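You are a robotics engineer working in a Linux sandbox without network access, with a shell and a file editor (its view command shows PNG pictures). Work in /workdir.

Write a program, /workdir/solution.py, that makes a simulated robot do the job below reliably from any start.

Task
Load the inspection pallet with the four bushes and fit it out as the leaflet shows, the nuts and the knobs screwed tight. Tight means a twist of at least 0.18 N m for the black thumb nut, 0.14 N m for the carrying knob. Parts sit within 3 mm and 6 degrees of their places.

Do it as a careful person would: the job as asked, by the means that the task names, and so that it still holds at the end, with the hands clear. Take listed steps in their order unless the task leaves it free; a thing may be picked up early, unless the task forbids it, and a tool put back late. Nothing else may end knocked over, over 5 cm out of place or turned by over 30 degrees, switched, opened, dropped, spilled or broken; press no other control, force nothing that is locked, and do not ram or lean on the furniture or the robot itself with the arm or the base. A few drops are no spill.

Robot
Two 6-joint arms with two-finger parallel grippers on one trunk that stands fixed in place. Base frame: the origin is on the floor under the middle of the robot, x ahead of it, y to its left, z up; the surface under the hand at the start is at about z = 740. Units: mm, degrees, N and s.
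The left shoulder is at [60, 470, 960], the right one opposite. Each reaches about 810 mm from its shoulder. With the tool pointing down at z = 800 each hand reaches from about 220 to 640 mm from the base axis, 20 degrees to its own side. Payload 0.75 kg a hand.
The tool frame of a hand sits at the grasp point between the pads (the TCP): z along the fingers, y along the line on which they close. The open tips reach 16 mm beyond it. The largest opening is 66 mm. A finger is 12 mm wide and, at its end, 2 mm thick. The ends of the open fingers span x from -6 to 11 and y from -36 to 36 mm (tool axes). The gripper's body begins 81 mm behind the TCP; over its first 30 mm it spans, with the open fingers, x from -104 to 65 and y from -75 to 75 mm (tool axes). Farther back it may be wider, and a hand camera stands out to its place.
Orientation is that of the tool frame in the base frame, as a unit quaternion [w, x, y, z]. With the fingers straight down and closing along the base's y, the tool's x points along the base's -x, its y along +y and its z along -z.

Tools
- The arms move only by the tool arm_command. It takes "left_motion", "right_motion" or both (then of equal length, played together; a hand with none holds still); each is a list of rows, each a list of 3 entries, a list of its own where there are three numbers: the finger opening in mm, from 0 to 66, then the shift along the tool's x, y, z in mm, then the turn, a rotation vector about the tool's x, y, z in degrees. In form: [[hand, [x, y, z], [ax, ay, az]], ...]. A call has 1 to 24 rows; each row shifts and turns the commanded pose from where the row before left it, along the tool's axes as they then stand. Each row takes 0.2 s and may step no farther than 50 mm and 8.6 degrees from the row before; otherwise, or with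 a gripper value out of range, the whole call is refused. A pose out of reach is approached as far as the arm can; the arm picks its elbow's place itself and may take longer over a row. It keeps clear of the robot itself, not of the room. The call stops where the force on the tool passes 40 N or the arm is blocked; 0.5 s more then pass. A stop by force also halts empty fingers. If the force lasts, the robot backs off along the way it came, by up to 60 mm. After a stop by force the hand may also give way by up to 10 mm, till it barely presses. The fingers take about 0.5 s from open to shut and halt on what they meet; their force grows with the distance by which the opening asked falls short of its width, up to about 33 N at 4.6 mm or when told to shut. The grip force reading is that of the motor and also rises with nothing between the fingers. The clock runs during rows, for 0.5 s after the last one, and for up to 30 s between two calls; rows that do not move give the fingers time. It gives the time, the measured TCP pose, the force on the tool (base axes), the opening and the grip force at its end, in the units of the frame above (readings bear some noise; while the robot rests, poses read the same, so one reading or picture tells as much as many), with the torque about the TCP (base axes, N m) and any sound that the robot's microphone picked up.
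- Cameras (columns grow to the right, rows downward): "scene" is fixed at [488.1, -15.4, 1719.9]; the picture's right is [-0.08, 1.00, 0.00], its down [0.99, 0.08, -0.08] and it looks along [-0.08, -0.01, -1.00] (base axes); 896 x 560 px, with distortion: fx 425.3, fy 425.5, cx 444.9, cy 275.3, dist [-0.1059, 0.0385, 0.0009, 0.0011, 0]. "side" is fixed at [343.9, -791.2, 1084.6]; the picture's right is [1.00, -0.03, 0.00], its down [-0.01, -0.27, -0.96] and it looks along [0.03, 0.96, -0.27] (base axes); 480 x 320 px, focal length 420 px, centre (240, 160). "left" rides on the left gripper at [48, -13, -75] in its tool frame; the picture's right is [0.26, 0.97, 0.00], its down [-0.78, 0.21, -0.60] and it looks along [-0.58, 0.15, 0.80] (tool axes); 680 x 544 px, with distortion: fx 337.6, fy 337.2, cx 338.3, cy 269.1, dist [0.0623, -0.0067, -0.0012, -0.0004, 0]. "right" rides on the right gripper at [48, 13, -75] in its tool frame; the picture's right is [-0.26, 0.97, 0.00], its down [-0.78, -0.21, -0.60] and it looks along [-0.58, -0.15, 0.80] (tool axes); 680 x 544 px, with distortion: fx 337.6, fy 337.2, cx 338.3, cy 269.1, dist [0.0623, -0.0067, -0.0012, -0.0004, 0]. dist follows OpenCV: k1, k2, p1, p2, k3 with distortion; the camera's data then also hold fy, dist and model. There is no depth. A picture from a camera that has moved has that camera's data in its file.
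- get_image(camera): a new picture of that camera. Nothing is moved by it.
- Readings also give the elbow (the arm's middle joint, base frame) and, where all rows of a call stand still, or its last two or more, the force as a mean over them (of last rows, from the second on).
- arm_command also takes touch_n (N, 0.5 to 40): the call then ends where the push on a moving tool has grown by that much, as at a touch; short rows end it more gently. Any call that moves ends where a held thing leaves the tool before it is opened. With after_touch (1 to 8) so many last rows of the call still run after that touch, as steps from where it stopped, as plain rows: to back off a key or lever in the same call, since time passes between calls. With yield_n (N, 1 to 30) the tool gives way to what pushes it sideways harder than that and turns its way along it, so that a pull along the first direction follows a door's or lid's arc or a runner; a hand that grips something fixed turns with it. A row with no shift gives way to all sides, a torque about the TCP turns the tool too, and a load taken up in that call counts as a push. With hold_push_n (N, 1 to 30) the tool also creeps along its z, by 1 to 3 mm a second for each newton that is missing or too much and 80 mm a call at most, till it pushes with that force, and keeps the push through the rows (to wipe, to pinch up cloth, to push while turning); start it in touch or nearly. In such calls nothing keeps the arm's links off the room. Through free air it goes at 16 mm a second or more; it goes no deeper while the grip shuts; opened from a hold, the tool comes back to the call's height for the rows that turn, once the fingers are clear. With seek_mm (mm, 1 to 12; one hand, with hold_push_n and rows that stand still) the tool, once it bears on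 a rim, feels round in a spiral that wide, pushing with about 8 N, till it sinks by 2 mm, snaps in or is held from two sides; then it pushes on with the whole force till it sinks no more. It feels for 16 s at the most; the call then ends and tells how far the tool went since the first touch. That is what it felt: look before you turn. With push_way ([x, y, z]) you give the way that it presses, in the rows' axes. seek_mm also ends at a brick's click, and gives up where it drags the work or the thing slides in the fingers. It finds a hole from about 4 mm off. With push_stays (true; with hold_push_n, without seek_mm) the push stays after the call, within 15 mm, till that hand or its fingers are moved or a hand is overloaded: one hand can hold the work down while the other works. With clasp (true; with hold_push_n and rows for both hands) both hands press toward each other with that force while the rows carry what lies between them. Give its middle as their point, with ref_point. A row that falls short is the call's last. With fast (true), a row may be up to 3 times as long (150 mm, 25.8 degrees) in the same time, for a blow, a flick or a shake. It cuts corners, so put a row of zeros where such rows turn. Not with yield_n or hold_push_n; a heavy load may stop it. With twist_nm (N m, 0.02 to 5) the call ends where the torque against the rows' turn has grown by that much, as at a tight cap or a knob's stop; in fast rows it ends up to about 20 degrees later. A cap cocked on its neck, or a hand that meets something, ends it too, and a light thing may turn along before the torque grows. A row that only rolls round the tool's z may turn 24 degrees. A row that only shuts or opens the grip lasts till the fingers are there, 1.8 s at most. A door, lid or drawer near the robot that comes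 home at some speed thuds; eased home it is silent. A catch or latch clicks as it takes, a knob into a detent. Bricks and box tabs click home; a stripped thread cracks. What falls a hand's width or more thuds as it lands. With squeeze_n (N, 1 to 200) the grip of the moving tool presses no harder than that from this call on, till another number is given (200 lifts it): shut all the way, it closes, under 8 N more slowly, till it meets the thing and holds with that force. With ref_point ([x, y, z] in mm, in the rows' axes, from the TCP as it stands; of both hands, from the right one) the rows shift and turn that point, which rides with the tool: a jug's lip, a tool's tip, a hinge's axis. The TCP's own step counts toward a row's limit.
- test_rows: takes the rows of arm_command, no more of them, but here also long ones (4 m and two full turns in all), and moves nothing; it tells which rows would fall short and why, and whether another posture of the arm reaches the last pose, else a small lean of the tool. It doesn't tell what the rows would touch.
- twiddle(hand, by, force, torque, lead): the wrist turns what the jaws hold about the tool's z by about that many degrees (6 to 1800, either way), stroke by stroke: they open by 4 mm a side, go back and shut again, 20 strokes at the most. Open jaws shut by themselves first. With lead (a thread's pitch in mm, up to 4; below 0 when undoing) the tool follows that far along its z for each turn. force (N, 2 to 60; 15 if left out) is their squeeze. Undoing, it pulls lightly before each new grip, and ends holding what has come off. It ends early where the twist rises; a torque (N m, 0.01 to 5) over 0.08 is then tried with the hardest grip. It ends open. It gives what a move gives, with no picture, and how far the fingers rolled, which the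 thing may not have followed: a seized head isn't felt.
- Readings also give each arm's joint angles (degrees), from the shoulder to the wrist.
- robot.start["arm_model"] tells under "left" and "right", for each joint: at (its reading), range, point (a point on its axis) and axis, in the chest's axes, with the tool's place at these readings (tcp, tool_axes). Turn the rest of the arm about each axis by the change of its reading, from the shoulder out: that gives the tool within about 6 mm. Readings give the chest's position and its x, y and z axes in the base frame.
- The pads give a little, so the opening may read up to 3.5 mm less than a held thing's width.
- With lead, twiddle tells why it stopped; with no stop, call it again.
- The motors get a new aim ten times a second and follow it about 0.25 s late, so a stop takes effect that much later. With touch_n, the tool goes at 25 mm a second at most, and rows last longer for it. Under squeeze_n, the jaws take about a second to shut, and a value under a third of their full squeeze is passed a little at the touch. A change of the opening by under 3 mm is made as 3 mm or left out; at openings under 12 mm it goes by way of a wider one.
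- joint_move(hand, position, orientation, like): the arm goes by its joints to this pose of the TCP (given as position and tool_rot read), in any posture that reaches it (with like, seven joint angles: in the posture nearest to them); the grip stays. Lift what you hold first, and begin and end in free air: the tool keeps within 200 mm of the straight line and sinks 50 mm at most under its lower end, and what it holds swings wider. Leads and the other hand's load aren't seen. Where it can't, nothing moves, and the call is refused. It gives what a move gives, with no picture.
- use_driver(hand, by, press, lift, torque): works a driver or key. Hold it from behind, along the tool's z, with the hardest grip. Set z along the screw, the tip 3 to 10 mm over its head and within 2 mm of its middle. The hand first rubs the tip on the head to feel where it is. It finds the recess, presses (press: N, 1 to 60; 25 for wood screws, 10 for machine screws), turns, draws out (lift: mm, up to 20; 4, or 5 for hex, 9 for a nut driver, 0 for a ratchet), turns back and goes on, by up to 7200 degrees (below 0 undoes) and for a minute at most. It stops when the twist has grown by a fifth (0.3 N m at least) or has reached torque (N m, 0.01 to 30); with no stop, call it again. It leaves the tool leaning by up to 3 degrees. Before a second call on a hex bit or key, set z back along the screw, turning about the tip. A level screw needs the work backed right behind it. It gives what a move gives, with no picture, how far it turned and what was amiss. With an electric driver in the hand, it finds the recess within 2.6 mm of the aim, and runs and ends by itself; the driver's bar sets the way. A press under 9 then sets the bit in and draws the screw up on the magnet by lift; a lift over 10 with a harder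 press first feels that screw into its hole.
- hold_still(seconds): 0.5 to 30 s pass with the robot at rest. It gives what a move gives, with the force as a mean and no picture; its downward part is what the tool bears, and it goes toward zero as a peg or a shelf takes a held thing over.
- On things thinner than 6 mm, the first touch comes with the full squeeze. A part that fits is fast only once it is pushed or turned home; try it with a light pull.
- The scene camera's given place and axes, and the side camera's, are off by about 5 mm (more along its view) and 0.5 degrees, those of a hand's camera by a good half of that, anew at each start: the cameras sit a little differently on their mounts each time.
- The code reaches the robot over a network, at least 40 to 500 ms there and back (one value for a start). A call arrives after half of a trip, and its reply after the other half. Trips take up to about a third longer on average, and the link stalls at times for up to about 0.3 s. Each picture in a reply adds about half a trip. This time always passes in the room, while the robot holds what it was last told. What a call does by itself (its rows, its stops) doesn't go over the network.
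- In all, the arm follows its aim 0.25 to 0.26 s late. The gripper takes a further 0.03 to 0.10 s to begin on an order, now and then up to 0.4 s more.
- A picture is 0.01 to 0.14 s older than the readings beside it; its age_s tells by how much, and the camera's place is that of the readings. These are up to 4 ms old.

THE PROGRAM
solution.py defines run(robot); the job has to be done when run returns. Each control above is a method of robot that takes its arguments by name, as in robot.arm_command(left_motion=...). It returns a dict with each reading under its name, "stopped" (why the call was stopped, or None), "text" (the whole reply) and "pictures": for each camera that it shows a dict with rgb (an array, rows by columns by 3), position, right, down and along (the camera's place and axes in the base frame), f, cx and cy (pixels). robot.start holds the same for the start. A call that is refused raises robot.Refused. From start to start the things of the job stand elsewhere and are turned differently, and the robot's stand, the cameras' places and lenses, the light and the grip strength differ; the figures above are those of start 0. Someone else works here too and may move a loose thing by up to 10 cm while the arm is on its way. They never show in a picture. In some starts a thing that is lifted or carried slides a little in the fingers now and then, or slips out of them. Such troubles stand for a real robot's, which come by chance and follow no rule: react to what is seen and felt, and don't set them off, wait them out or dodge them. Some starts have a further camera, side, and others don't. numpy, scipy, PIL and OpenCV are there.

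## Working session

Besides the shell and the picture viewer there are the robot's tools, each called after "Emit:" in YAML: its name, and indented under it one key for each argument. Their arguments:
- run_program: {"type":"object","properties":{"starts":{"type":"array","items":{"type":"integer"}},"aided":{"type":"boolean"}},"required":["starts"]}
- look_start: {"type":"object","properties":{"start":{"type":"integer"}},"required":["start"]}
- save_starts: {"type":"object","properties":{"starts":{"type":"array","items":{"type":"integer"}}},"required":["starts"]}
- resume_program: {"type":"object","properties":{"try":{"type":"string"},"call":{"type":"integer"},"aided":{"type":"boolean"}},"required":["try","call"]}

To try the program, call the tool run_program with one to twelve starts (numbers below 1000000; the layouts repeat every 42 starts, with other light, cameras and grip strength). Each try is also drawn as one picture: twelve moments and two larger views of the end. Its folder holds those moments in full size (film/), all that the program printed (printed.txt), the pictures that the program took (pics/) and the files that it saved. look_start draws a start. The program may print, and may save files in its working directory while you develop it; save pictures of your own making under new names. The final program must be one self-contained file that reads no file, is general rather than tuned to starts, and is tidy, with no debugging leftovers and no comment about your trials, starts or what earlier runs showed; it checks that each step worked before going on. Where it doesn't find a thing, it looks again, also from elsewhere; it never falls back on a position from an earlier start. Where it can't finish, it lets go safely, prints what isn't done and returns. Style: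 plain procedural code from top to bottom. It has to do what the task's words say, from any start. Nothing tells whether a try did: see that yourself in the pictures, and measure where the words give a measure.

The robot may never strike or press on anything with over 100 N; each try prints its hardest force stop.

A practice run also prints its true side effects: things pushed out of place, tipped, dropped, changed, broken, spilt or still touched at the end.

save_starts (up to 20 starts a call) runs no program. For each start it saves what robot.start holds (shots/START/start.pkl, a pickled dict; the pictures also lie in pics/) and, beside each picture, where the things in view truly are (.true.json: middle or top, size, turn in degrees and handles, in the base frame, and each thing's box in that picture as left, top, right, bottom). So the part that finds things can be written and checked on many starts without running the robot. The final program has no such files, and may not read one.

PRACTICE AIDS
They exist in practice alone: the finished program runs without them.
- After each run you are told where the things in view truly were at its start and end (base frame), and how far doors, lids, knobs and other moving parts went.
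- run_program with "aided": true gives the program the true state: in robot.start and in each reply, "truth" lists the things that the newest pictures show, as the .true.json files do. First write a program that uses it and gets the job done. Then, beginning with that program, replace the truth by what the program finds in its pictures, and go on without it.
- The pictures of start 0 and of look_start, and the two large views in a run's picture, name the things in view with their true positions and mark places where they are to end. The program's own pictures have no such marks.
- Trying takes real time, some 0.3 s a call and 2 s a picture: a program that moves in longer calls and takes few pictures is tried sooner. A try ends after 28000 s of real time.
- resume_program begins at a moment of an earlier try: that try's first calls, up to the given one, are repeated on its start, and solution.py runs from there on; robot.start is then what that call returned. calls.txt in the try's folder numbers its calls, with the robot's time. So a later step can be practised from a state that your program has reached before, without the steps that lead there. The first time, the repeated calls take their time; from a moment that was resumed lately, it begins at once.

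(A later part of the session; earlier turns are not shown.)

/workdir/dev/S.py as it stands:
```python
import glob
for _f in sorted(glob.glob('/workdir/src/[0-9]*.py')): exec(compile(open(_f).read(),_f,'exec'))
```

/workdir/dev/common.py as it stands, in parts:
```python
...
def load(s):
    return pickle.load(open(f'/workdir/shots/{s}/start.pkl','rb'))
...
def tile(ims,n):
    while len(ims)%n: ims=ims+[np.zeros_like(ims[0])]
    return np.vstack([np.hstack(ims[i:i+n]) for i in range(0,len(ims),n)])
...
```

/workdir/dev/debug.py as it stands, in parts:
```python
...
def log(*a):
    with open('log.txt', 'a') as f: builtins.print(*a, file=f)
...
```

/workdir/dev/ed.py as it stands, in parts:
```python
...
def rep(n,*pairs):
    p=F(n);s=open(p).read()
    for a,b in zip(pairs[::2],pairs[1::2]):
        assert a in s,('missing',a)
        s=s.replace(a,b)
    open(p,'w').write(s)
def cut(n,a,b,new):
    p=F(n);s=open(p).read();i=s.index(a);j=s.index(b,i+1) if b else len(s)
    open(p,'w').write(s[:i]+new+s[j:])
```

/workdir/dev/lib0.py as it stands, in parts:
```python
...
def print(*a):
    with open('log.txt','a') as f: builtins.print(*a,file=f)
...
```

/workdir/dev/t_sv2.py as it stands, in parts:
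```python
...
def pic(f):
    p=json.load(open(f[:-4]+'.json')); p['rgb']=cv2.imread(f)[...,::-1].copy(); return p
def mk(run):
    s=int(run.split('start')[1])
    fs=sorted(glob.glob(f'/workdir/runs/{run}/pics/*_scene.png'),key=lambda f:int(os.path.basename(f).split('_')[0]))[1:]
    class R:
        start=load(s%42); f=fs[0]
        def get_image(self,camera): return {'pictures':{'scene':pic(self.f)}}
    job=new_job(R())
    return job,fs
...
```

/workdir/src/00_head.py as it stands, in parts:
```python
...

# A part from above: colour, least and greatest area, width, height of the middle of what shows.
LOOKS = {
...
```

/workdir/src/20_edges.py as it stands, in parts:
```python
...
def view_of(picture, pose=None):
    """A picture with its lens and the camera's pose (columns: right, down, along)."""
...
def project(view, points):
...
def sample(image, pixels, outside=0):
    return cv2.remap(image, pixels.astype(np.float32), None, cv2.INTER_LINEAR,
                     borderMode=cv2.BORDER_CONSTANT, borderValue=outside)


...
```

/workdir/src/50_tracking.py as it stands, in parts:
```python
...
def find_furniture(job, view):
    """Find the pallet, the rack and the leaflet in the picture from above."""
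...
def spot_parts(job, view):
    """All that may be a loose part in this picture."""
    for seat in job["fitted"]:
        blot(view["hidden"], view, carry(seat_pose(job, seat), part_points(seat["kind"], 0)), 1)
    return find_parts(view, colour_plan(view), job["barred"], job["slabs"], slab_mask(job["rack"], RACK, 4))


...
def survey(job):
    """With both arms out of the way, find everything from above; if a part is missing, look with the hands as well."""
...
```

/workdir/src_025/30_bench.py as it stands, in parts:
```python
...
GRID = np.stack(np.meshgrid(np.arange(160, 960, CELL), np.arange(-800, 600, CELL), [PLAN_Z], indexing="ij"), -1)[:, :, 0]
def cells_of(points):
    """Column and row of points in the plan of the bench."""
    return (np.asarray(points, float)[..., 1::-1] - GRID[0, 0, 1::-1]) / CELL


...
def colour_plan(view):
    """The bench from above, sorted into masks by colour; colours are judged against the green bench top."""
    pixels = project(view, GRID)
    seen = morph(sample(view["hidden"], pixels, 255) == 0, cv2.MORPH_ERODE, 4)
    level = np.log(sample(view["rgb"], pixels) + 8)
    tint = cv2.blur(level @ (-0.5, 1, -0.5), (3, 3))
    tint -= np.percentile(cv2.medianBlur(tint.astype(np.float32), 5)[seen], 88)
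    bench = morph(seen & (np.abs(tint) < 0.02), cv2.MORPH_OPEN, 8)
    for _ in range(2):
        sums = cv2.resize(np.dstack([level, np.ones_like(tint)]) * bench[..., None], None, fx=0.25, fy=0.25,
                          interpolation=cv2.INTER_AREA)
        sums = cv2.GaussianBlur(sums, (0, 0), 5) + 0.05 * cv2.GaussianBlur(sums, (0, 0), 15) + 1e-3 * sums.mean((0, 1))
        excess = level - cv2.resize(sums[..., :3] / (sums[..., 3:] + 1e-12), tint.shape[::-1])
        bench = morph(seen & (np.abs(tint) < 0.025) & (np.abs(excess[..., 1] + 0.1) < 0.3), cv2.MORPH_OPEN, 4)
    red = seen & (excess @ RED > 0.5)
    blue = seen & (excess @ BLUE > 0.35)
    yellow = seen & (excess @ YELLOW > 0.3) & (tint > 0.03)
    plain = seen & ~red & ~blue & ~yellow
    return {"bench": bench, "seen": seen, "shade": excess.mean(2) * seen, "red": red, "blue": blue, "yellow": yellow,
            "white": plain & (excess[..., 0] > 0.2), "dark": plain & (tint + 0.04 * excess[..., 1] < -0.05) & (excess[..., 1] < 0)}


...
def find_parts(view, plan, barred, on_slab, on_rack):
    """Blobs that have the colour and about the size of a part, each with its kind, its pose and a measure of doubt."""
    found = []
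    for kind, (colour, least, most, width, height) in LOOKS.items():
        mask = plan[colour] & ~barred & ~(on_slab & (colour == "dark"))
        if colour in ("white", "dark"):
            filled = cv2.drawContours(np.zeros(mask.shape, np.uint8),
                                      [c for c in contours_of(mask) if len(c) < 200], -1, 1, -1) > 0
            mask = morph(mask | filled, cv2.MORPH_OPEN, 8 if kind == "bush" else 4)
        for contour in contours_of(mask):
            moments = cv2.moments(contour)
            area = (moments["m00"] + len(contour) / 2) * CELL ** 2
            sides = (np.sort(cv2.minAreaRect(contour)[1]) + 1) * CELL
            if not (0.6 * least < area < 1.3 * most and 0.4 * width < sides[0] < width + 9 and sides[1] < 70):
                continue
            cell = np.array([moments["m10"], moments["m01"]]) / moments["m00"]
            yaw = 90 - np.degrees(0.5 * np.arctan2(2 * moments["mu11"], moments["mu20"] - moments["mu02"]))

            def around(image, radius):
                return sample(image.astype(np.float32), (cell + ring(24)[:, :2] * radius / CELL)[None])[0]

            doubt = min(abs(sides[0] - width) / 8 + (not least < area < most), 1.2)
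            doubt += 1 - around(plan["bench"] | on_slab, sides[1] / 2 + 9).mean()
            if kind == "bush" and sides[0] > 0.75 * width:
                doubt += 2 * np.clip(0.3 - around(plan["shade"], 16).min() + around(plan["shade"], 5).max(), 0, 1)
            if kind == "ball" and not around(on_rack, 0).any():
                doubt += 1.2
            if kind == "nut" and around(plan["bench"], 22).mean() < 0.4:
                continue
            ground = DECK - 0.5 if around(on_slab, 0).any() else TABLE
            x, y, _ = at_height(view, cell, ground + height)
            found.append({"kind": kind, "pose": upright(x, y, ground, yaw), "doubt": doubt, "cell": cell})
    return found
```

```bash
cd /workdir; cat dev/debug.py dev/e_drop.py dev/F.py dev/t_sv2.py; cat /tmp/t8.py; cat dev/N.sh dev/L.sh dev/ed.py
```

```text
# ======== development wrappers (never in the final file)
import builtins, pickle, time as _time, glob as _glob, traceback as _tb, os as _os
np.set_printoptions(suppress=True, linewidth=220, precision=2)
D = {'n': 0, 'job': None, 'pic': 0, 't0': _time.time(), 'truth': None}
def log(*a):
    with open('log.txt', 'a') as f: builtins.print(*a, file=f)
def _extra(r):
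    return [l for l in r['text'].split('\n') if l and not l.startswith(('left_', 'right_', 'chest', 'time')) and 'allow' not in l and 'stops so far' not in l]
class _Robot:
    def __init__(s, r): s.r = r; s.start = r.start; s.Refused = r.Refused; D['time'] = r.start['time']
    def __getattr__(s, k):
        def f(**kw):
            r = getattr(s.r, k)(**kw); D['n'] += 1
            if 'time' in r: D['time'] = r['time']
            if r.get('truth'): D['truth'] = r['truth']
            if k != 'get_image' and (_extra(r) or r.get('stopped')) and 'torque grew' not in str(r.get('stopped')): log('   !', D['n'], k, r.get('stopped'), _extra(r)); D['bad'] = D.get('bad', 0) + 1
            if D.get('bad', 0) > 40 or D['n'] > int(OPT.get('cap', 1800)) or _time.time() - D['t0'] > int(OPT.get('wall', 6000)): raise SystemError('bad')
            return r
        return f
def _wrap(name):
    def deco(f):
        old = globals()[name]; globals()[name] = lambda *a, **k: f(old, *a, **k)
    return deco
def truth_near(job, seat):
    T = D['truth']
    if not T: return ''
    D['pal'] = next((t for t in T if 'pallet' in t['name']), D.get('pal'))
    if not D['pal']: return ''
    p = D['pal']; yaw = job['errors'][20] + wrapped(p['yaw'] - job['errors'][20], 180)
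    back = inv(upright(*p['centre'][:2], DECK, yaw)); out = []
    for kind in [seat['kind']] + ['clamp'] * (seat['kind'] == 'nut'):
        c = [(np.r_[carry(back, t['centre'])[:2], t['foot_top_z'][0] - DECK - PARTS[kind]['foot']] - seat['place'][:3, 3], t) for t in T if kind in t['name']]
        if c and min(norm(e[0]) for e in c) < 40:
            d, t = min(c, key=lambda e: norm(e[0])); out.append('TRUE %s yaw %.0f tilt %s' % (d.round(1), wrapped(t['yaw'] - yaw), t.get('tilt')) if not out else 'cl %.0f' % wrapped(t['yaw'] - yaw - 90, 180))
    return ' '.join(out) + ' pal %.0f %.0f %.0f' % (*p['centre'][:2], p['yaw'])
def state(arm):
    return 'F %s T %s g %.1f/%.0f' % (reading(arm, 'ft_force'), reading(arm, 'wrist_torque'), reading(arm, 'opening'), reading(arm, 'grip_force'))
@_wrap('follow')
def _(old, arm, path, learn=True, *k):
    b = arm['joints']; pa = np.maximum(path, LEAST_JOINTS); A = aims_for(arm, pa); d0 = arm['droop'].copy()
    try: return old(arm, path, learn, *k)
    finally:
        with open('moves.pkl', 'ab') as f: pickle.dump(dict(n=D['n'], hand=arm['name'], learn=learn, begin=b, path=pa[-4:], count=len(pa), aim=A[-1], rest=pa[-1] - d0, end=arm['joints'], F=reading(arm, 'ft_force'), T=reading(arm, 'wrist_torque')), f)
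        g = true_pose(arm, path[-1]); t = true_pose(arm)
        log('  go' if learn else '  push', D['n'], arm['name'][0], carry(g, arm['point']).round(1), 'miss', miss_of(arm, g), 'rot %.1f' % norm(turn_of(g[:3, :3] @ t[:3, :3].T)), state(arm), '|', arm['droop'], '%.2f' % arm['friction'][1], arm['joints'].round(), len(path))
@_wrap('set_grip')
def _(old, arm, o):
    old(arm, o); log('  grip', D['n'], o, state(arm))
@_wrap('hand_view')
def _(old, arm):
    v = old(arm); v['tag'] = '%04d' % D['n']; v['im'] = (255 * (v['rgb'] / 255) ** .7).astype(np.uint8); D['arm'] = arm; return v
@_wrap('best_fit')
def _(old, view, shape, pose, pivot, spread, hidden, *a, **k):
    r = old(view, shape, pose, pivot, spread, hidden, *a, **k)
    if a[0] == 24 and r['share'] < 0.62: return r
    who = [f.name for f in _tb.extract_stack() if f.name not in ('_', '<lambda>')][-1]
    log('   fit', D['n'], who, r['change'], 'hits', r['hits'], 'share %.2f' % r['share'], 'sd', np.sqrt(np.diag(r['spread'])))
    if 'im' in view:
        if 'marks' in r:
            for p, h in zip(r['marks'][2], r['marks'][1]): cv2.circle(view['im'], tuple(p.round().astype(int).tolist()), 1, (0, 255, 0) if h else (255, 0, 255), -1)
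        cv2.imwrite('o%s.jpg' % view['tag'], view['im'][..., ::-1])
        with open('fits.pkl', 'ab') as f:
            pickle.dump(dict(n=D['n'], who=who, kind=D.get('kind'), cam=view['pose'], mount=D['arm']['mount'], hand=D['arm']['name'], opening=float(reading(D['arm'], 'opening')), prior=pose, pose=r['pose'], share=r['share'], hits=r['hits']), f)
    return r
@_wrap('track_held')
def _(old, arm, view):
    r = old(arm, view); h = arm['held']; w = true_pose(arm) @ h['pose']; l = inv(pallet_pose(D['job'])) @ w
    log('   held', h['kind'], 'grip pt', carry(h['pose'], (0, 0, h['height'])), 'axis', np.degrees(np.arcsin(h['pose'][:2, 2])), 'on pallet', l[:3, 3], 'tilt %.1f' % tilt_of(l)); return r
@_wrap('track_pallet')
def _(old, job, arm, *a, **k):
    D['job'] = job; b = inv(pallet_pose(job)) @ true_pose(arm); r = old(job, arm, *a, **k); c = inv(pallet_pose(job)) @ true_pose(arm)
    log('   pallet', r, 'moved', twist_of(c @ inv(b), carry(b, arm['point'])), 'point', carry(c, arm['point']), '|', arm['errors'], job['errors'][18:]); return r
@_wrap('track_part')
def _(old, view, part, *a, **k):
    r = old(view, part, *a, **k); (r or a[1] != 24) and log('   part', part['kind'], '%.0f' % r, 'tilt %.0f' % tilt_of(part['pose']), part['pose'][:3, 3], 'on pallet', (inv(pallet_pose(D['job'])) @ part['pose'])[:3, 3]); return r
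@_wrap('plan_part')
def _(old, job, kind, *a):
    t = _time.time(); p = old(job, kind, *a); D['kind'] = kind
    if p['cost'] == np.inf: log('SPLAN none', kind); return p
    log('SPLAN', D['n'], kind, 'RELAY' * ('then' in p), p['width'], p['arm']['name'], 'cost %.0f lean %d take %.0f put %.0f' % (p['cost'], p['lean'], p['take'], p['put']), p['part']['pose'][:3, 3].round(), round(tilt_of(p['part']['pose'])), '->', p['seat']['place'][:3, 3].round(), round(tilt_of(p['seat']['place'])), '%.1fs' % (_time.time() - t)); return p
@_wrap('survey')
def _(old, job, *a):
    D['job'] = job; r = old(job, *a); log('SURVEY', D['n'], job['errors'][18:], [(p['kind'], p['pose'][:2, 3].round().tolist(), round(float(p.get('doubt', 0)), 1), 'S' * bool(p.get('strayed'))) for p in job['loose']], [(f[:2, 3].round(), round(heading(f[:, 0])), round(w)) for f, w in job['boards']]); return r
def _save(job):
    j = dict(job, robot=None, arms=[dict(a, robot=None, reply={k: v for k, v in a['reply'].items() if k != 'pictures'}) for a in job['arms']])
    pickle.dump(j, open('job_%04d.pkl' % D['n'], 'wb')) if not any(a['held'] for a in job['arms']) else 0
@_wrap('fit_next')
def _(old, job, *a):
    _save(job); log('STEP', D['n'], job['open'][0]['kind'], 'sim %.0f real %.0f' % (D['time'], _time.time() - D['t0']))
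    if job['open'][0]['kind'] == OPT.get('stop'): raise SystemError('stop')
    return old(job, *a)
@_wrap('new_job')
def _(old, robot):
    if robot.start['time'] < 1 or not OPT.get('resume'):
        job = D['job'] = old(robot); return job
    job = pickle.load(open(OPT['resume'], 'rb')); job['robot'] = robot; D['job'] = job; D['n'] = int(OPT['resume'][-8:-4])
    for a in job['arms']: a.update(robot=robot, reply=robot.start, errors=job['errors'][a['first']:a['first'] + 9])
    return job
@_wrap('take_stock')
def _(old, job):
    old(job)
    if 'only' in OPT and not job.get('cut'):
        job['open'] = [s for s in job['open'] if s['kind'] in OPT['only']]; job['cut'] = 1
def job_of(): return D['job']
def felt_twist(arm):
    axis = true_pose(arm)[:3, 2]
    return reading(arm, "wrist_torque") @ axis / axis[2]
@_wrap('run')
def _(old, robot):
    try: (globals().get('experiment') or old)(_Robot(robot))
    except SystemError: pass
    except Exception: log(_tb.format_exc()); builtins.print(_tb.format_exc()[-400:])
    log('END', D['n'], 'sim %.0f real %.0f' % (D['time'], _time.time() - D['t0']))

DROPS = {(452, -228): 0, (459, -215): 1, (484, -183): 2, (478, -182): 3}
def _mode():
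    if 'mode' not in D:
        D['mode'] = None
        for t in D['job']['robot'].start.get('truth') or []:
            if 'pallet' in t['name']:
                D['mode'] = next((m for k, m in DROPS.items() if norm(np.subtract(k, t['centre'][:2])) < 1.5), None); break
        log('S mode', D['mode'])
    return D['mode']
@_wrap('put')
def _(old, job, arm, seat, yaw):
    if _mode() is not None and D.get('dropped') != len(job['open']):
        D['dropped'] = len(job['open']); k = (len(job['open']) + _mode()) % 4
        a = true_pose(arm); b = holding_pose(arm, seat_pose(job, seat), yaw)
        if k == 1: rise(arm, a[2, 3] + 40)
        if k > 1: travel(arm, frame(np.r_[(a[:2, 3] + (0.25, 0.6)[k - 2] * (b - a)[:2, 3]), TRANSIT], a[:3, :3]))
        set_grip(arm, reading(arm, 'opening') + 8); rise(arm, 860); set_grip(arm, 0); log('S DROP', D['n'], seat['kind'], k, true_pose(arm)[:3, 3].round())
        D['show'] = seat['kind']
        raise Trouble('dropped on purpose')
    return old(job, arm, seat, yaw)
@_wrap('survey')
def _(old, job):
    old(job); kind = job['open'][0]['kind'] if job['open'] else 'none'
    if D['n'] > 20: log('S sees', [(p['pose'][:3, 3].round().tolist(), round(float(p.get('doubt', 0)), 1)) for p in job['loose'] if p.get('strayed')], 'TRUE', [(t['centre'], t.get('tilt')) for t in D['truth'] or [] if kind in t['name']])
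@_wrap('fit_next')
def _(old, job):
    key = len(job['open']); D['rounds'] = D.get('rounds', 0) + 1 if D.get('key') == key else 0; D['key'] = key
    if D['rounds'] > (5 if _mode() is not None else 8): log('S SKIP', D['n'], job['open'].pop(0)['kind']); raise Trouble('skipped')
    try: return old(job)
    except (Trouble, SystemError, job['robot'].Refused): raise
    except Exception: log('S Error', _tb.format_exc()[-600:]); raise Trouble('error')
@_wrap('screw_down')
def _(old, job, seat):
    _save(job); seat['tries'] = seat.get('tries', 0) + 1
    if _mode() is not None or seat['tries'] > 4: seat['tight'] = True; return
    try: return old(job, seat)
    except (Trouble, SystemError, job['robot'].Refused): raise
    except Exception: log('S Error', _tb.format_exc()[-600:]); seat['tight'] = True; raise Trouble('error')
import sys,time,json,os,pickle; sys.path.insert(0,'/workdir/dev')
exec(open('/workdir/dev/S.py').read())
from common import load,truth,tile
np.set_printoptions(suppress=True,precision=2,linewidth=200)
def recs(run,name='fits.pkl'):
    out=[]
    with open(f'/workdir/runs/{run}/{name}','rb') as f:
        while True:
            try: out.append(dict(pickle.load(f),run=run))
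            except EOFError: return out
def pic(f):
    p=json.load(open(f[:-4]+'.json')); p['rgb']=cv2.imread(f)[...,::-1].copy(); return p
_IDX={}
def file_for(r):
    run=r['run']; c=f'/workdir/runs/{run}/index.json'
    if run not in _IDX and not os.path.exists(c):
        th=lambda im:cv2.resize(im.astype(np.float32),(34,27),interpolation=cv2.INTER_AREA).ravel()
        P=[f for f in glob.glob(f'/workdir/runs/{run}/pics/*.png') if 'left' in f or 'right' in f]; A=np.array([th(255*(cv2.imread(f)/255)**.7-.5) for f in P])
        O=sorted(glob.glob(f'/workdir/runs/{run}/o*.jpg')); B=np.array([th(cv2.imread(f)) for f in O]); out={}
        for f,a in zip(P,A):
            d=np.median(np.abs(B-a),1)
            if d.min()<.3: out[int(O[d.argmin()][-8:-4])]=f
        json.dump(out,open(c,'w'))
    if run not in _IDX: _IDX[run]=json.load(open(c))
    return _IDX[run].get(str(r['n']))
def view_for(r):
    v=view_of(pic(file_for(r)),r['mount'])
    for side in (1,-1):
        points=finger_points(r['opening'],side); blot(v['hidden'],v,points[points[:,2]>-31],3); blot(v['hidden'],v,points[points[:,2]<-28],3)
    v['pose']=r['cam']; return v
def marked(v,fit,half=70,scale=3,tag=''):
    im=cv2.resize((255*(v['rgb']/255)**.7).astype(np.uint8),None,fx=scale,fy=scale,interpolation=cv2.INTER_CUBIC)
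    c=project(v,fit['pose'][:3,3])
    if 'marks' in fit:
        c=fit['marks'][2].mean(0)
        for p,h in zip(fit['marks'][2],fit['marks'][1]): cv2.circle(im,tuple(((p+.5)*scale-.5).round().astype(int).tolist()),1,(0,255,0) if h else (255,0,255),-1)
    im=cv2.getRectSubPix(im,(2*half*scale,)*2,tuple((c*scale).tolist())); cv2.putText(im,tag,(3,14),0,.5,(255,255,0),1); return im
def show(ims,n): cv2.imwrite('/workdir/v/m.png',tile(ims,n)[...,::-1])
import sys,time,json,os; sys.path.insert(0,'/workdir/dev')
exec(open('/workdir/dev/S.py').read())
from common import load,truth
park=lambda a:None
class Second(Exception): pass
def use_arm(*a): raise Second()
def pic(f):
    p=json.load(open(f[:-4]+'.json')); p['rgb']=cv2.imread(f)[...,::-1].copy(); return p
def mk(run):
    s=int(run.split('start')[1])
    fs=sorted(glob.glob(f'/workdir/runs/{run}/pics/*_scene.png'),key=lambda f:int(os.path.basename(f).split('_')[0]))[1:]
    class R:
        start=load(s%42); f=fs[0]
        def get_image(self,camera): return {'pictures':{'scene':pic(self.f)}}
    job=new_job(R())
    return job,fs
if __name__=='__main__':
  seen=set()
  for run in sorted(os.listdir('/workdir/runs'))[::-1]:
    s=run.split('start')[1]
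    if s in seen: continue
    try: job,fs=mk(run)
    except IndexError: continue
    seen.add(s)
    try: survey(job); r=''
    except Second: r='SECOND'
    print(run,r,len(job['loose']),' '.join('%s%.1f'%(p['kind'][:2],p['doubt']) for p in job['loose'][-6:]))
__name__='x'
exec(open('/workdir/dev/t_sv2.py').read())
from common import tile
ims=[]
for run,spots in (('025_start35',[(488,-71),(483,-416)]),('025_start29',[(397,-133),(359,-124),(563,-459),(458,-46)]),('025_start4',[(554,-164)])):
    job,fs=mk(run); S=[l for l in open('/workdir/runs/%s/log.txt'%run) if l.startswith(('SURVEY','S sees'))]
    print(run,len(fs),sum(l.startswith('SURVEY') for l in S))
    for x,y in spots:
        k=-1
        for l in S:
            k+=l.startswith('SURVEY')
            if '[%.1f, %.1f,'%(x,y) in l.split('TRUE')[-1] and 'TRUE' in l: break
        if k>=len(fs): continue
        v=view_of(pic(fs[k])); plan=colour_plan(v); c=cells_of((x,y,0)).astype(int); sl=np.s_[c[1]-30:c[1]+30,c[0]-30:c[0]+30]
        a=sample(v['rgb'],project(v,GRID[sl])).astype(np.uint8); b=(np.dstack([plan['white'],plan['bench'],plan['dark']])[sl]*200).astype(np.uint8)
        ims.append(cv2.resize(np.vstack([a,b]),None,fx=3.5,fy=3.5,interpolation=0))
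cv2.imwrite('v/m.png',tile(ims,7)[...,::-1])
grep -E "^S|!|Trace|Error|^END" /workdir/runs/$1/log.txt | grep -v "^SURVEY\|^STEP" | sed "s/ T \[[^]]*\]//; s/  */ /g; s/\.0,/,/g; s/\.0\]/]/g; s/\[ /[/g; s/ \]/]/g; s/\. / /g; s/\.\]/]/g; s/TRUE //" | cut -c1-${2:-170}
#!/bin/bash
# L.sh run from to : compact log lines between call numbers
awk -v a=$2 -v b=$3 '{if($2 ~ /^[0-9]+$/ && $1!="down") n=$2} n>=a && n<=b' /workdir/runs/$1/log.txt | sed 's/ T \[[^]]*\]//; s/ |.*//; s/ sd .*//; s/  */ /g; s/\[ /[/g; s/ \]/]/g' | cut -c1-${4:-200}
import glob
def F(n): return glob.glob(f'/workdir/src/{n}*.py')[0] if n[0].isdigit() else '/workdir/dev/'+n
def rep(n,*pairs):
    p=F(n);s=open(p).read()
    for a,b in zip(pairs[::2],pairs[1::2]):
        assert a in s,('missing',a)
        s=s.replace(a,b)
    open(p,'w').write(s)
def cut(n,a,b,new):
    p=F(n);s=open(p).read();i=s.index(a);j=s.index(b,i+1) if b else len(s)
    open(p,'w').write(s[:i]+new+s[j:])
```

```bash
cd /workdir; cat dev/drops.py; python3 dev/drops.py $(ls runs | grep -E "^02[0-5]|^01[5-9]") 2>&1 | cut -c1-220 | head -60
```

```text
import sys,re,numpy as np
for run in sys.argv[1:]:
    out='';prev=[]
    for l in list(open('/workdir/runs/%s/log.txt'%run))+['S DROP 0 x 0']:
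        w=l.split()
        if l.startswith('S DROP'):
            if out: print(run[9:],re.sub(r'( \|no loose)+',' |no loose',out)[:520])
            out='%s %s k%s:'%(w[2],w[3],w[4]);shown=None
        elif not out: pass
        elif l.startswith('S sees'):
            T=eval(l.split('TRUE')[1]); new=[t for t in T if all(np.abs(np.subtract(t[0],p[0])).max()>3 for p in prev)]; prev=T
            odd=[t for t in new if t[1]]
            if odd: out+=' {%s}'%' '.join('%d,%d,%d/%d'%(*t[0],t[1]) for t in odd)
        elif l.startswith('SPLAN none'): out+=' none'
        elif l.startswith('SPLAN'):
            m=re.search(r'cost (\d+) lean (\S+).*\] (\d+) ->',l); out+=' P%s(c%s l%s t%s%s)'%(w[1],m[1],m[2],m[3],' R'*('RELAY' in l))
        elif l.startswith('S done'): out+=' ok'
        elif l.startswith('S TROUBLE') and 'purpose' not in l: out+=' |'+('no loose' if 'no loose' in l else 'FORCE' if 'force' in l else 'slipped' if 'left the' in l else ' '.join(w[-3:]))
2 31 mandrel k1: {309,-405,754/50} P36(c13 l0 t0) P38(c87 l-40 t50) ok P65(c5 l0 t0)
2 79 mandrel k0: {301,-452,754/114} P84(c16 l0 t0) P86(c84 l85 t115 R) ok P121(c16 l-25 t50) ok P152(c1 l0 t0)
2 166 mandrel k3: {438,-242,775/114} P171(c11 l0 t0) P174(c196 l80 t115 R) |the fingers closed {415,-178,775/123} P195(c2 l0 t0) P198(c223 l-85 t123 R) |slipped {389,-33,754/114} P223(c13 l0 t0) |TROUBLE 226 skipped P230
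2 244 mandrel k2: {399,-361,754/114} P249(c19 l4 t0) P252(c219 l-115 t115 R) |FORCE P264(c19 l4 t0) P267(c219 l-115 t115 R) |FORCE P279(c19 l4 t0) |TROUBLE 282 skipped P286(c1 l0 t0)
29 31 mandrel k3: {290,-30,754/114} P36(c10 l0 t0) P39(c199 l80 t115 R) |the fingers closed {156,-353,14/114} P71(c1 l0 t0) ok P96(c1 l0 t0)
29 110 mandrel k2: P125(c0 l0 t0) |where it was {419,-365,774/114} P143(c0 l0 t0) P145(c134 l115 t115 R) |it was put {424,-623,753/51} P201(c0 l0 t0) P204(c16 l15 t50) ok P238(c0 l0 t0)
29 252 mandrel k1: {459,-350,773/55} P267(c0 l0 t0) P269(c24 l40 t54) ok |no loose |TROUBLE 380 skipped P383(c6 l0 t0)
29 396 bush k3: {397,-133,763/45} P410(c12 l0 t0) |where it was P429(c12 l0 t0) |where it was P448(c12 l0 t0) |where it was P467(c6 l16 t0) |not go in {378,-129,762/90 410,-532,910/28} |it was put {359,-124,762/90} |TROU
29 910 bush k2: P915(c1 l0 t0) ok P1131(c24 l28 t0)
29 1145 bush k1: P1151(c11 l12 t0) ok P1182(c27 l32 t0)
29 1194 bush k0: P1200(c26 l28 t0) ok P1236(c17 l16 t0)
29 1252 clamp k3: {458,-46,749/90} P1258(c17 l4 t0) P1261(c101 l95 t91 R) ok P1289(c54 l55 t91) |it was put {453,-673,746/178} P1336(c14 l0 t0) ok P1414(c12 l0 t0) |where it was {433,-157,794/171} |TROUBLE 1424 skipped P
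29 1439 clamp k2: P1444(c21 l0 t0) ok P1482(c11 l0 t0)
29 1495 nut k1: P1501(c12 l0 t0) ok P1532(c16 l0 t0)
29 1544 nut k0: P1549(c16 l0 t0) |it was put |no loose |TROUBLE 1646 skipped P1649(c1 l0 t0)
29 1661 knob k3: {595,-205,752/77} P1666(c4 l8 t0) P1669(c29 l-40 t77) ok P1696(c1 l0 t0) ok P1726(c1 l0 t0)
29 1741 knob k2: P1746(c1 l0 t0) ok P1778(c2 l4 t0)
29 1791 ball k1: {563,-459,747/90} P1806(c4 l0 t0) |FORCE
35 30 mandrel k2: {356,-345,754/116} P35(c21 l0 t0) P38(c81 l-85 t117 R) ok P65(c17 l-25 t50) ok P93(c8 l0 t0)
35 107 mandrel k1: P112(c7 l0 t0) ok P139(c3 l0 t0)
35 152 mandrel k0: {367,-414,774/114} P157(c5 l0 t0) P159(c101 l-115 t115 R) ok P183(c19 l-25 t51) ok P217(c3 l0 t0)
35 231 mandrel k3: P236(c3 l0 t0) ok P263(c6 l0 t0)
35 276 bush k2: {397,-120,772/180} P282(c6 l0 t0) ok P311(c6 l0 t0)
35 324 bush k1: {494,-257,780/180} P330(c6 l0 t0) ok P360(c8 l4 t0)
35 374 bush k0: P380(c8 l4 t0) ok P410(c17 l20 t0)
35 428 bush k3: {488,-71,762/90} |no loose |TROUBLE 509 skipped P512(c13 l0 t0)
35 525 clamp k2: P531(c15 l0 t0) ok P563(c39 l28 t0)
35 580 clamp k1: P586(c23 l20 t0) ok P625(c11 l0 t0)
35 637 nut k0: P643(c11 l0 t0) |it was put P690(c14 l0 t0) ok |no loose |TROUBLE 798 skipped P801(c1 l0 t0)
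35 812 knob k2: P817(c1 l0 t0) ok P843(c1 l0 t0)
35 857 knob k1: {371,-210,760/180} P862(c1 l0 t0) P865(c249 l130 t179 R) |the fingers closed {370,-243,760/180} P898(c3 l0 t0) P901(c242 l130 t179 R) ok P950(c30 l-40 t77) ok |TROUBLE 984 skipped P997(c2 l4 t0)
35 1008 ball k0: {483,-416,767/90} P1013(c0 l0 t0) P1015(c96 l-90 t90 R) ok P1048(c43 l40 t90)
36 37 mandrel k0: {334,-368,771/25} P50(c7 l0 t0) P52(c273 l115 t179 R) |FORCE P71(c7 l0 t0) P73(c324 l115 t180 R) P76(c79 l-90 t89 R) |where it was |TROUBLE 92 skipped P102(c7 l0 t0) P104(c275 l115 t180 R) |FORCE
```

```bash
cd /workdir; for r in $(ls runs | grep -E "^02[0-5]|^01[0-9]"); do grep -H -E "left the|slipped" runs/$r/log.txt 2>/dev/null | grep TROUBLE | cut -c1-110; done | head -30; ls runs/025_start15; grep -n -A12 "left the" runs/025_start15/log.txt | grep -E "S sees|TROUBLE" | cut -c1-300 | head; grep -n -A22 "left the" runs/025_start28/log.txt | grep -E "S sees|TROUBLE" | cut -c1-300 | head
```

```text
runs/021_start1/log.txt:S TROUBLE 573 the right arm was stopped: stopped in row 1 (right hand): the held thing
runs/021_start13/log.txt:S TROUBLE 1040 the right arm was stopped: stopped in row 21 (right hand): the held th
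runs/021_start14/log.txt:S TROUBLE 397 the left arm was stopped: stopped in row 7 (left hand): the held thing 
runs/021_start14/log.txt:S TROUBLE 455 the right arm was stopped: stopped in row 20 (right hand): the held thi
runs/021_start14/log.txt:S TROUBLE 523 the left arm was stopped: stopped in row 12 (left hand): the held thing
runs/021_start17/log.txt:S TROUBLE 459 the right arm was stopped: stopped in row 11 (right hand): the held thi
runs/021_start2/log.txt:S TROUBLE 279 the right arm was stopped: stopped in row 5 (right hand): the held thing
runs/021_start2/log.txt:S TROUBLE 419 the right arm was stopped: stopped in row 8 (right hand): the held thing
runs/021_start2/log.txt:S TROUBLE 540 the right arm was stopped: stopped in row 3 (right hand): the held thing
runs/021_start35/log.txt:S TROUBLE 709 the right arm was stopped: stopped in row 16 (right hand): the held thi
runs/021_start37/log.txt:S TROUBLE 480 the right arm was stopped: stopped in row 5 (right hand): the held thin
runs/021_start6/log.txt:S TROUBLE 587 the right arm was stopped: stopped in row 7 (right hand): the held thing
runs/024_start13/log.txt:S TROUBLE 343 the right arm was stopped: stopped in row 2 (right hand): the held thin
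runs/025_start15/log.txt:S TROUBLE 413 stopped in row 8 (right hand): the held thing left the tool
runs/025_start16/log.txt:S TROUBLE 532 stopped in row 13 (right hand): the held thing left the tool
runs/025_start2/log.txt:S TROUBLE 216 stopped in row 5 (right hand): the held thing left the tool
runs/025_start28/log.txt:S TROUBLE 111 stopped in row 11 (right hand): the held thing left the tool
calls.txt
film
film.png
fits.pkl
index.json
job_0019.pkl
job_0048.pkl
job_0079.pkl
job_0107.pkl
job_0134.pkl
job_0164.pkl
job_0198.pkl
job_0233.pkl
job_0258.pkl
job_0290.pkl
job_0337.pkl
job_0368.pkl
job_0402.pkl
job_0420.pkl
job_0449.pkl
job_0574.pkl
job_0610.pkl
job_0812.pkl
job_0845.pkl
job_0959.pkl
job_1002.pkl
job_1245.pkl
job_1276.pkl
job_1305.pkl
log.txt
moves.pkl
o0009.jpg
o0011.jpg
o0017.jpg
o0019.jpg
o0022.jpg
o0024.jpg
o0031.jpg
o0033.jpg
o0044.jpg
o0048.jpg
o0051.jpg
o0053.jpg
o0061.jpg
o0063.jpg
o0075.jpg
o0079.jpg
o0082.jpg
o0084.jpg
o0092.jpg
o0094.jpg
o0103.jpg
o0107.jpg
o0110.jpg
o0112.jpg
o0119.jpg
o0121.jpg
o0130.jpg
o0134.jpg
o0137.jpg
o0139.jpg
o0148.jpg
o0150.jpg
o0160.jpg
o0164.jpg
o0167.jpg
o0169.jpg
o0178.jpg
o0180.jpg
o0194.jpg
o0198.jpg
o0204.jpg
o0206.jpg
o0212.jpg
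o0214.jpg
o0229.jpg
o0233.jpg
o0236.jpg
o0238.jpg
o0245.jpg
o0247.jpg
o0254.jpg
o0258.jpg
o0264.jpg
o0266.jpg
o0274.jpg
o0276.jpg
o0286.jpg
o0290.jpg
o0293.jpg
o0295.jpg
o0296.jpg
o0306.jpg
o0308.jpg
o0318.jpg
o0320.jpg
o0333.jpg
o0337.jpg
o0343.jpg
o0345.jpg
o0354.jpg
o0356.jpg
o0364.jpg
o0368.jpg
o0374.jpg
o0376.jpg
o0384.jpg
o0386.jpg
o0398.jpg
o0402.jpg
o0405.jpg
o0407.jpg
o0423.jpg
o0425.jpg
o0431.jpg
o0433.jpg
o0442.jpg
o0449.jpg
o0453.jpg
o0455.jpg
o0465.jpg
o0475.jpg
o0485.jpg
o0495.jpg
o0505.jpg
o0515.jpg
o0526.jpg
o0534.jpg
o0536.jpg
o0545.jpg
o0547.jpg
o0556.jpg
o0565.jpg
o0567.jpg
o0579.jpg
o0581.jpg
o0592.jpg
o0594.jpg
o0603.jpg
o0610.jpg
o0614.jpg
o0616.jpg
o0628.jpg
o0640.jpg
o0651.jpg
o0662.jpg
o0674.jpg
o0685.jpg
o0697.jpg
o0710.jpg
o0721.jpg
o0733.jpg
o0745.jpg
o0757.jpg
o0769.jpg
o0771.jpg
o0780.jpg
o0782.jpg
o0791.jpg
o0802.jpg
o0804.jpg
o0816.jpg
o0818.jpg
o0826.jpg
o0828.jpg
o0838.jpg
o0845.jpg
o0849.jpg
o0851.jpg
o0861.jpg
o0872.jpg
o0882.jpg
o0892.jpg
o0902.jpg
o0912.jpg
o0922.jpg
o0930.jpg
o0932.jpg
o0941.jpg
o0943.jpg
o0952.jpg
o0954.jpg
o0963.jpg
o0965.jpg
o0972.jpg
o0974.jpg
o0986.jpg
o0988.jpg
o0995.jpg
o1002.jpg
o1005.jpg
o1007.jpg
o1017.jpg
o1027.jpg
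o1037.jpg
o1048.jpg
o1058.jpg
o1068.jpg
o1078.jpg
o1088.jpg
o1100.jpg
o1112.jpg
o1123.jpg
o1133.jpg
o1143.jpg
o1155.jpg
o1165.jpg
o1175.jpg
o1185.jpg
o1197.jpg
o1210.jpg
o1212.jpg
o1225.jpg
o1227.jpg
o1238.jpg
o1240.jpg
o1249.jpg
o1251.jpg
o1258.jpg
o1260.jpg
o1272.jpg
o1276.jpg
o1279.jpg
o1281.jpg
o1288.jpg
o1290.jpg
o1301.jpg
o1305.jpg
o1308.jpg
o1310.jpg
o1318.jpg
o1320.jpg
o1330.jpg
o1334.jpg
pics
printed.txt
solution.py
651:S TROUBLE 413 stopped in row 8 (right hand): the held thing left the tool
657-S sees [([334.0, -195.0, 740.0], 0.0)] TRUE [([332.0, -189.0, 747.0], 0)]
176:S TROUBLE 111 stopped in row 11 (right hand): the held thing left the tool
182-S sees [([545.0, -175.0, 760.0], 0.2)] TRUE [([460.0, -141.0, 765.0], 0), ([550.0, -167.0, 775.0], 50), ([532.0, -133.0, 765.0], 0), ([469.0, -224.0, 765.0], 0)]
```

```bash
cd /workdir; cat dev/t_survey.py | head -40; cat > /tmp/t9.py <<'E'
__name__='x'
exec(open('/workdir/dev/t_sv2.py').read())
from common import tile
ims=[]
for run,spots in (('025_start35',[(488,-71)]),('025_start29',[(397,-133),(359,-124),(378,-129)])):
    job,fs=mk(run); S=[l for l in open('/workdir/runs/%s/log.txt'%run) if l.startswith(('SURVEY','S sees'))]
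    for x,y in spots:
        k=-1
        for l in S:
            k+=l.startswith('SURVEY')
            if '[%.1f, %.1f,'%(x,y) in l.split('TRUE')[-1] and 'TRUE' in l: break
        if k>=len(fs): continue
        v=view_of(pic(fs[k])); plan=colour_plan(v); c=cells_of((x,y,0)).astype(int); sl=np.s_[c[1]-30:c[1]+30,c[0]-30:c[0]+30]
        level=np.log(sample(v['rgb'],project(v,GRID))+8); tint=cv2.blur(level@(-.5,1,-.5),(3,3)); tint-=np.percentile(cv2.medianBlur(tint.astype(np.float32),5)[plan['seen']],88)
        a=sample(v['rgb'],project(v,GRID[sl])).astype(np.uint8); b=(np.dstack([plan['white'],plan['bench'],plan['dark']])[sl]*200).astype(np.uint8)
        t=np.dstack([np.clip(128+tint[sl]*1000,0,255)]*3).astype(np.uint8); s=np.dstack([np.clip(128+plan['shade'][sl]*150,0,255)]*3).astype(np.uint8)
        print(run,k,fs[k])
        ims.append(cv2.resize(np.hstack([a,b,t,s]),None,fx=3.5,fy=3.5,interpolation=0))
cv2.imwrite('v/m.png',tile(ims,1)[...,::-1])
E
python3 /tmp/t9.py
```

```text
import sys,time; sys.path.insert(0,'/workdir/dev')
exec(open('/workdir/dev/S.py').read())
from common import load,truth
import pickle
park=lambda a:None
def use_arm(*a): raise Exception("second look")
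out={}
for s in range(40):
    class R:
        start=load(s)
        def get_image(self,camera): return self.start
    job=new_job(R())
    job.setdefault("open",[])
    try: survey(job)
    except Exception as e: print(s,repr(e)); continue
    out[s]=[(p['kind'],p['pose'][:3,3],p['doubt']) for p in job['loose']]
pickle.dump(out,open(sys.argv[1],'wb'))
025_start35 8 /workdir/runs/025_start35/pics/477_scene.png
025_start29 14 /workdir/runs/025_start29/pics/440_scene.png
025_start29 19 /workdir/runs/025_start29/pics/924_scene.png
025_start29 18 /workdir/runs/025_start29/pics/717_scene.png
```

View /workdir/v/m.png

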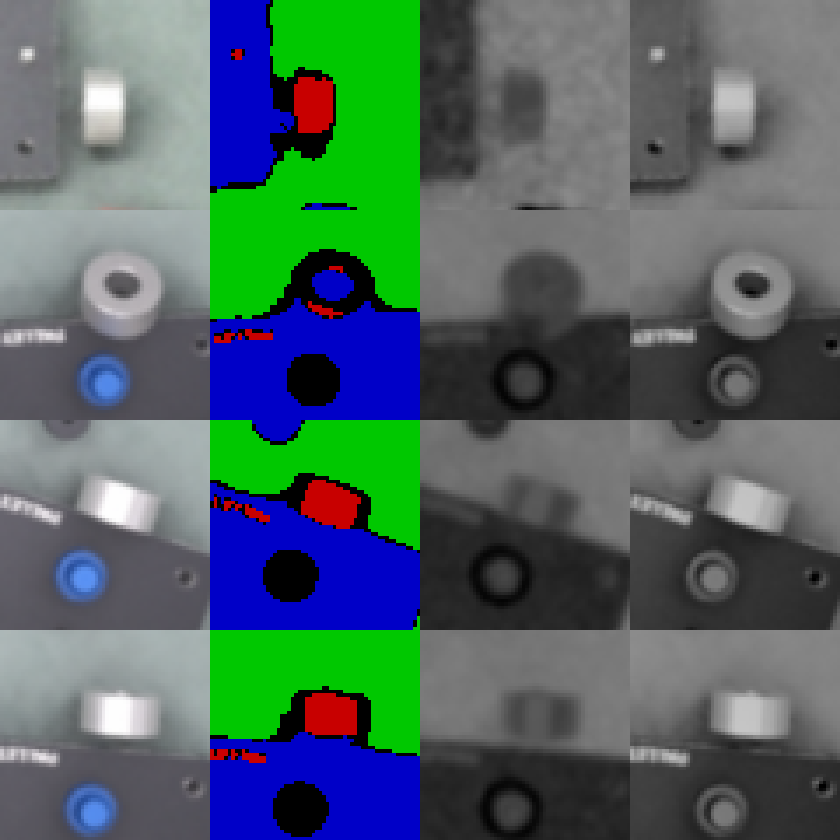

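```bash
cd /workdir; cat dev/S.py; (time python3 dev/t_survey.py /tmp/sv_a.pkl) 2>&1 | tail -8
cat > /tmp/e1.py <<'E'
import sys; sys.path.insert(0,'/workdir/dev')
from ed import *
rep('30','''    return {"bench": bench, "seen": seen, "shade": excess.mean(2) * seen, "red": red, "blue": blue, "yellow": yellow,
            "white": plain & (excess[..., 0] > 0.2), "dark": plain & (tint + 0.04 * excess[..., 1] < -0.05) & (excess[..., 1] < 0)}
''','''    white = plain & (excess[..., 0] > 0.2)
    return {"bench": bench, "shade": excess.mean(2) * seen, "red": red, "blue": blue, "yellow": yellow, "white": white,
            "pale": white | plain & (tint < -0.03) & (excess[..., 0] > 0),
            "dark": plain & (tint + 0.04 * excess[..., 1] < -0.05) & (excess[..., 1] < 0)}
''','''    for kind, (colour, least, most, width, height) in LOOKS.items():
''','''    for kind, colour, least, most, width, height, odd in LOOKS:
''','''        if colour in ("white", "dark"):
''','''        if colour in ("white", "pale", "dark"):
''','''            doubt = min(abs(sides[0] - width) / 8 + (not least < area < most), 1.2)
''','''            doubt = odd + min(abs(sides[0] - width) / 8 + (not least < area < most), 1.2)
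''','''            if kind == "bush" and sides[0] > 0.75 * width:
''','''            if kind == "bush" and not odd:
''')
cut('00','# A part from above','\n}\n','''# A part from above: colour, least and greatest area, width, height of the middle of what shows, how odd a look it is.
LOOKS = [
    ("mandrel", "blue", 300, 1200, 29, 10, 0),
    ("bush", "white", 1000, 2400, 44, 21, 0),
    ("bush", "white", 550, 1150, 23, 38, 1.2),
    ("bush", "pale", 1000, 2400, 44, 30, 1.5),
    ("clamp", "red", 350, 1500, 20, 8, 0),
    ("nut", "dark", 300, 1000, 26, 10, 0),
    ("knob", "yellow", 350, 1400, 31, 30, 0),
    ("ball", "white", 70, 400, 13, 26, 0),
]''')
rep('00',']\n}\n',']\n')
E
python3 /tmp/e1.py; python3 dev/t_survey.py /tmp/sv_b.pkl | tail; python3 - <<'E'
import pickle,numpy as np
a=pickle.load(open('/tmp/sv_a.pkl','rb'));b=pickle.load(open('/tmp/sv_b.pkl','rb'))
for s in a:
    if s not in b: print(s,'missing');continue
    for k,p,d in b[s]:
        if min(np.linalg.norm(p-q) for kk,q,_ in a[s] if kk==k)>.1: print(s,k,p,d)
print(max(d for s in b for k,p,d in b[s] if k=='bush'))
E
```

```text
import glob
for _f in sorted(glob.glob('/workdir/src/[0-9]*.py')): exec(compile(open(_f).read(),_f,'exec'))
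35 Exception('second look')
36 Exception('second look')
38 Exception('second look')
39 Exception('second look')

real	1m45.970s
user	1m50.643s
sys	0m7.950s
28 Exception('second look')
29 Exception('second look')
30 Exception('second look')
31 Exception('second look')
32 Exception('second look')
33 Exception('second look')
35 Exception('second look')
36 Exception('second look')
38 Exception('second look')
39 Exception('second look')
0.74609375
```

```bash
cd /workdir; cat > /tmp/t10.py <<'E'
__name__='x'
exec(open('/workdir/dev/t_sv2.py').read())
import pickle
for run,ks in (('025_start35',[8]),('025_start29',[14,18,19])):
    job,fs=mk(run); survey(job)
    for k in ks:
        v=view_of(pic(fs[k])); find_furniture(job,v); f=spot_parts(job,v)
        print(run,k,[(p['pose'][:3,3].round().tolist(),round(float(p['doubt']),1),float(sample(job["clutter"], p["cell"][None, None])[0, 0])) for p in f if p['kind']=='bush'])
E
python3 /tmp/t10.py & python3 dev/t_sv2.py; wait
```

```text
025_start35 8 [([928.0, -653.0, 740.0], 2.8, 1.0), ([794.0, -787.0, 740.0], 4.0, 1.0), ([494.0, -261.0, 760.0], 0.0, 0.0), ([422.0, -177.0, 760.0], 0.1, 0.0), ([424.0, -261.0, 760.0], 0.2, 0.0), ([792.0, -779.0, 740.0], 2.6, 1.0), ([757.0, 46.0, 740.0], 3.3, 1.0), ([491.0, -76.0, 740.0], 1.6, 0.0), ([793.0, -781.0, 740.0], 3.5, 1.0), ([489.0, -75.0, 740.0], 2.8, 0.0), ([496.0, -260.0, 760.0], 1.8, 0.0), ([426.0, -261.0, 760.0], 1.8, 0.0), ([424.0, -178.0, 760.0], 1.8, 0.0), ([228.0, -771.0, 740.0], 3.4, 1.0)]
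025_start29 14 [([948.0, -376.0, 740.0], 3.8, 1.0), ([825.0, 87.0, 740.0], 3.8, 1.0), ([531.0, -11.0, 740.0], 0.0, 0.0), ([424.0, 87.0, 740.0], 0.1, 0.0), ([335.0, 83.0, 740.0], 0.0, 0.0), ([936.0, -374.0, 740.0], 2.7, 1.0), ([815.0, 80.0, 740.0], 2.2, 1.0), ([941.0, -374.0, 740.0], 3.5, 1.0), ([528.0, -14.0, 740.0], 1.8, 0.0), ([422.0, 83.0, 740.0], 1.6, 0.0), ([377.0, -128.0, 740.0], 2.0, 0.0), ([334.0, 80.0, 740.0], 1.8, 0.0)]
025_start29 18 [([948.0, -376.0, 740.0], 3.8, 1.0), ([825.0, 87.0, 740.0], 3.8, 1.0), ([676.0, -648.0, 740.0], 3.3, 1.0), ([531.0, -11.0, 740.0], 0.0, 0.0), ([424.0, 87.0, 740.0], 0.2, 0.0), ([936.0, -374.0, 740.0], 2.7, 1.0), ([815.0, 80.0, 740.0], 2.2, 1.0), ([669.0, -642.0, 740.0], 2.5, 1.0), ([363.0, -126.0, 740.0], 1.5, 0.0), ([941.0, -374.0, 740.0], 3.5, 1.0), ([729.0, -634.0, 740.0], 3.7, 1.0), ([528.0, -14.0, 740.0], 1.8, 0.0), ([423.0, 84.0, 740.0], 1.6, 0.0), ([363.0, -125.0, 740.0], 2.7, 0.0)]
025_start29 19 [([948.0, -376.0, 740.0], 3.8, 1.0), ([825.0, 87.0, 740.0], 3.8, 1.0), ([531.0, -12.0, 740.0], 0.2, 0.0), ([424.0, 87.0, 740.0], 0.1, 0.0), ([421.0, -225.0, 760.0], 0.0, 0.0), ([345.0, -117.0, 740.0], 3.3, 0.0), ([936.0, -374.0, 740.0], 2.7, 1.0), ([815.0, 80.0, 740.0], 2.2, 1.0), ([777.0, 119.0, 740.0], 3.2, 1.0), ([343.0, -120.0, 740.0], 1.4, 0.0), ([941.0, -374.0, 740.0], 3.5, 1.0), ([528.0, -14.0, 740.0], 1.8, 0.0), ([422.0, 84.0, 740.0], 1.6, 0.0), ([419.0, -225.0, 760.0], 1.8, 0.0), ([343.0, -119.0, 740.0], 2.7, 0.0), ([242.0, -369.0, 740.0], 3.4, 1.0)]
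025_start4  17 ba0.2 bu0.2 bu0.2 bu0.2 bu0.2 cl0.4
025_start36 SECOND 17 ma0.2 cl0.2 ba0.2 kn0.3 ma0.3 cl1.5
025_start35  17 cl0.2 ma0.2 ba0.2 ma0.2 nu0.2 bu0.3
025_start29  17 ma0.2 nu0.2 nu0.2 cl0.2 ma0.3 ma0.3
025_start28  17 nu0.2 kn0.4 ba0.4 ma0.4 ma0.5 ba0.5
025_start22  17 nu0.1 ma0.2 nu0.2 ba0.2 bu0.3 ba0.3
025_start2  17 ma0.2 cl0.2 bu0.2 nu0.2 cl0.3 ba0.4
025_start19  17 ba0.2 ba0.2 bu0.2 ma0.3 ma0.3 kn0.4
025_start16 SECOND 17 ma0.3 ma0.4 ba0.4 ma0.4 ma0.5 cl1.5
025_start15  17 kn0.1 ba0.2 bu0.2 cl0.4 ma0.4 ma0.6
025_start10  17 ba0.1 ba0.2 ma0.2 kn0.3 cl0.4 ma0.5
025_start0  17 kn0.2 bu0.2 ma0.2 bu0.2 ma0.3 cl1.0
024_start14  17 ba0.2 nu0.3 ma0.3 ma0.3 cl0.4 kn0.4
024_start13  17 ba0.1 bu0.2 bu0.2 nu0.2 ma0.3 ma0.3
022_start6  17 ba0.1 ma0.2 ma0.2 ma0.2 nu0.2 cl0.5
022_start37  17 bu0.2 bu0.2 ba0.3 ma0.4 ma0.4 cl0.6
021_start17  17 ma0.2 bu0.2 ma0.2 nu0.2 ma0.3 cl0.4
021_start1  17 ma0.2 ba0.2 ma0.2 bu0.2 ma0.3 ma0.3
020_start44  17 ba0.2 ba0.2 nu0.2 ba0.4 ma0.4 ma0.4
020_start25  17 ma0.1 cl0.2 ma0.2 kn0.2 ma0.2 nu0.3
006_start27  17 ma0.2 ma0.2 ba0.2 ba0.2 nu0.2 cl0.3
006_start11  17 ba0.2 ma0.2 cl0.2 bu0.3 ma0.3 kn1.5
```

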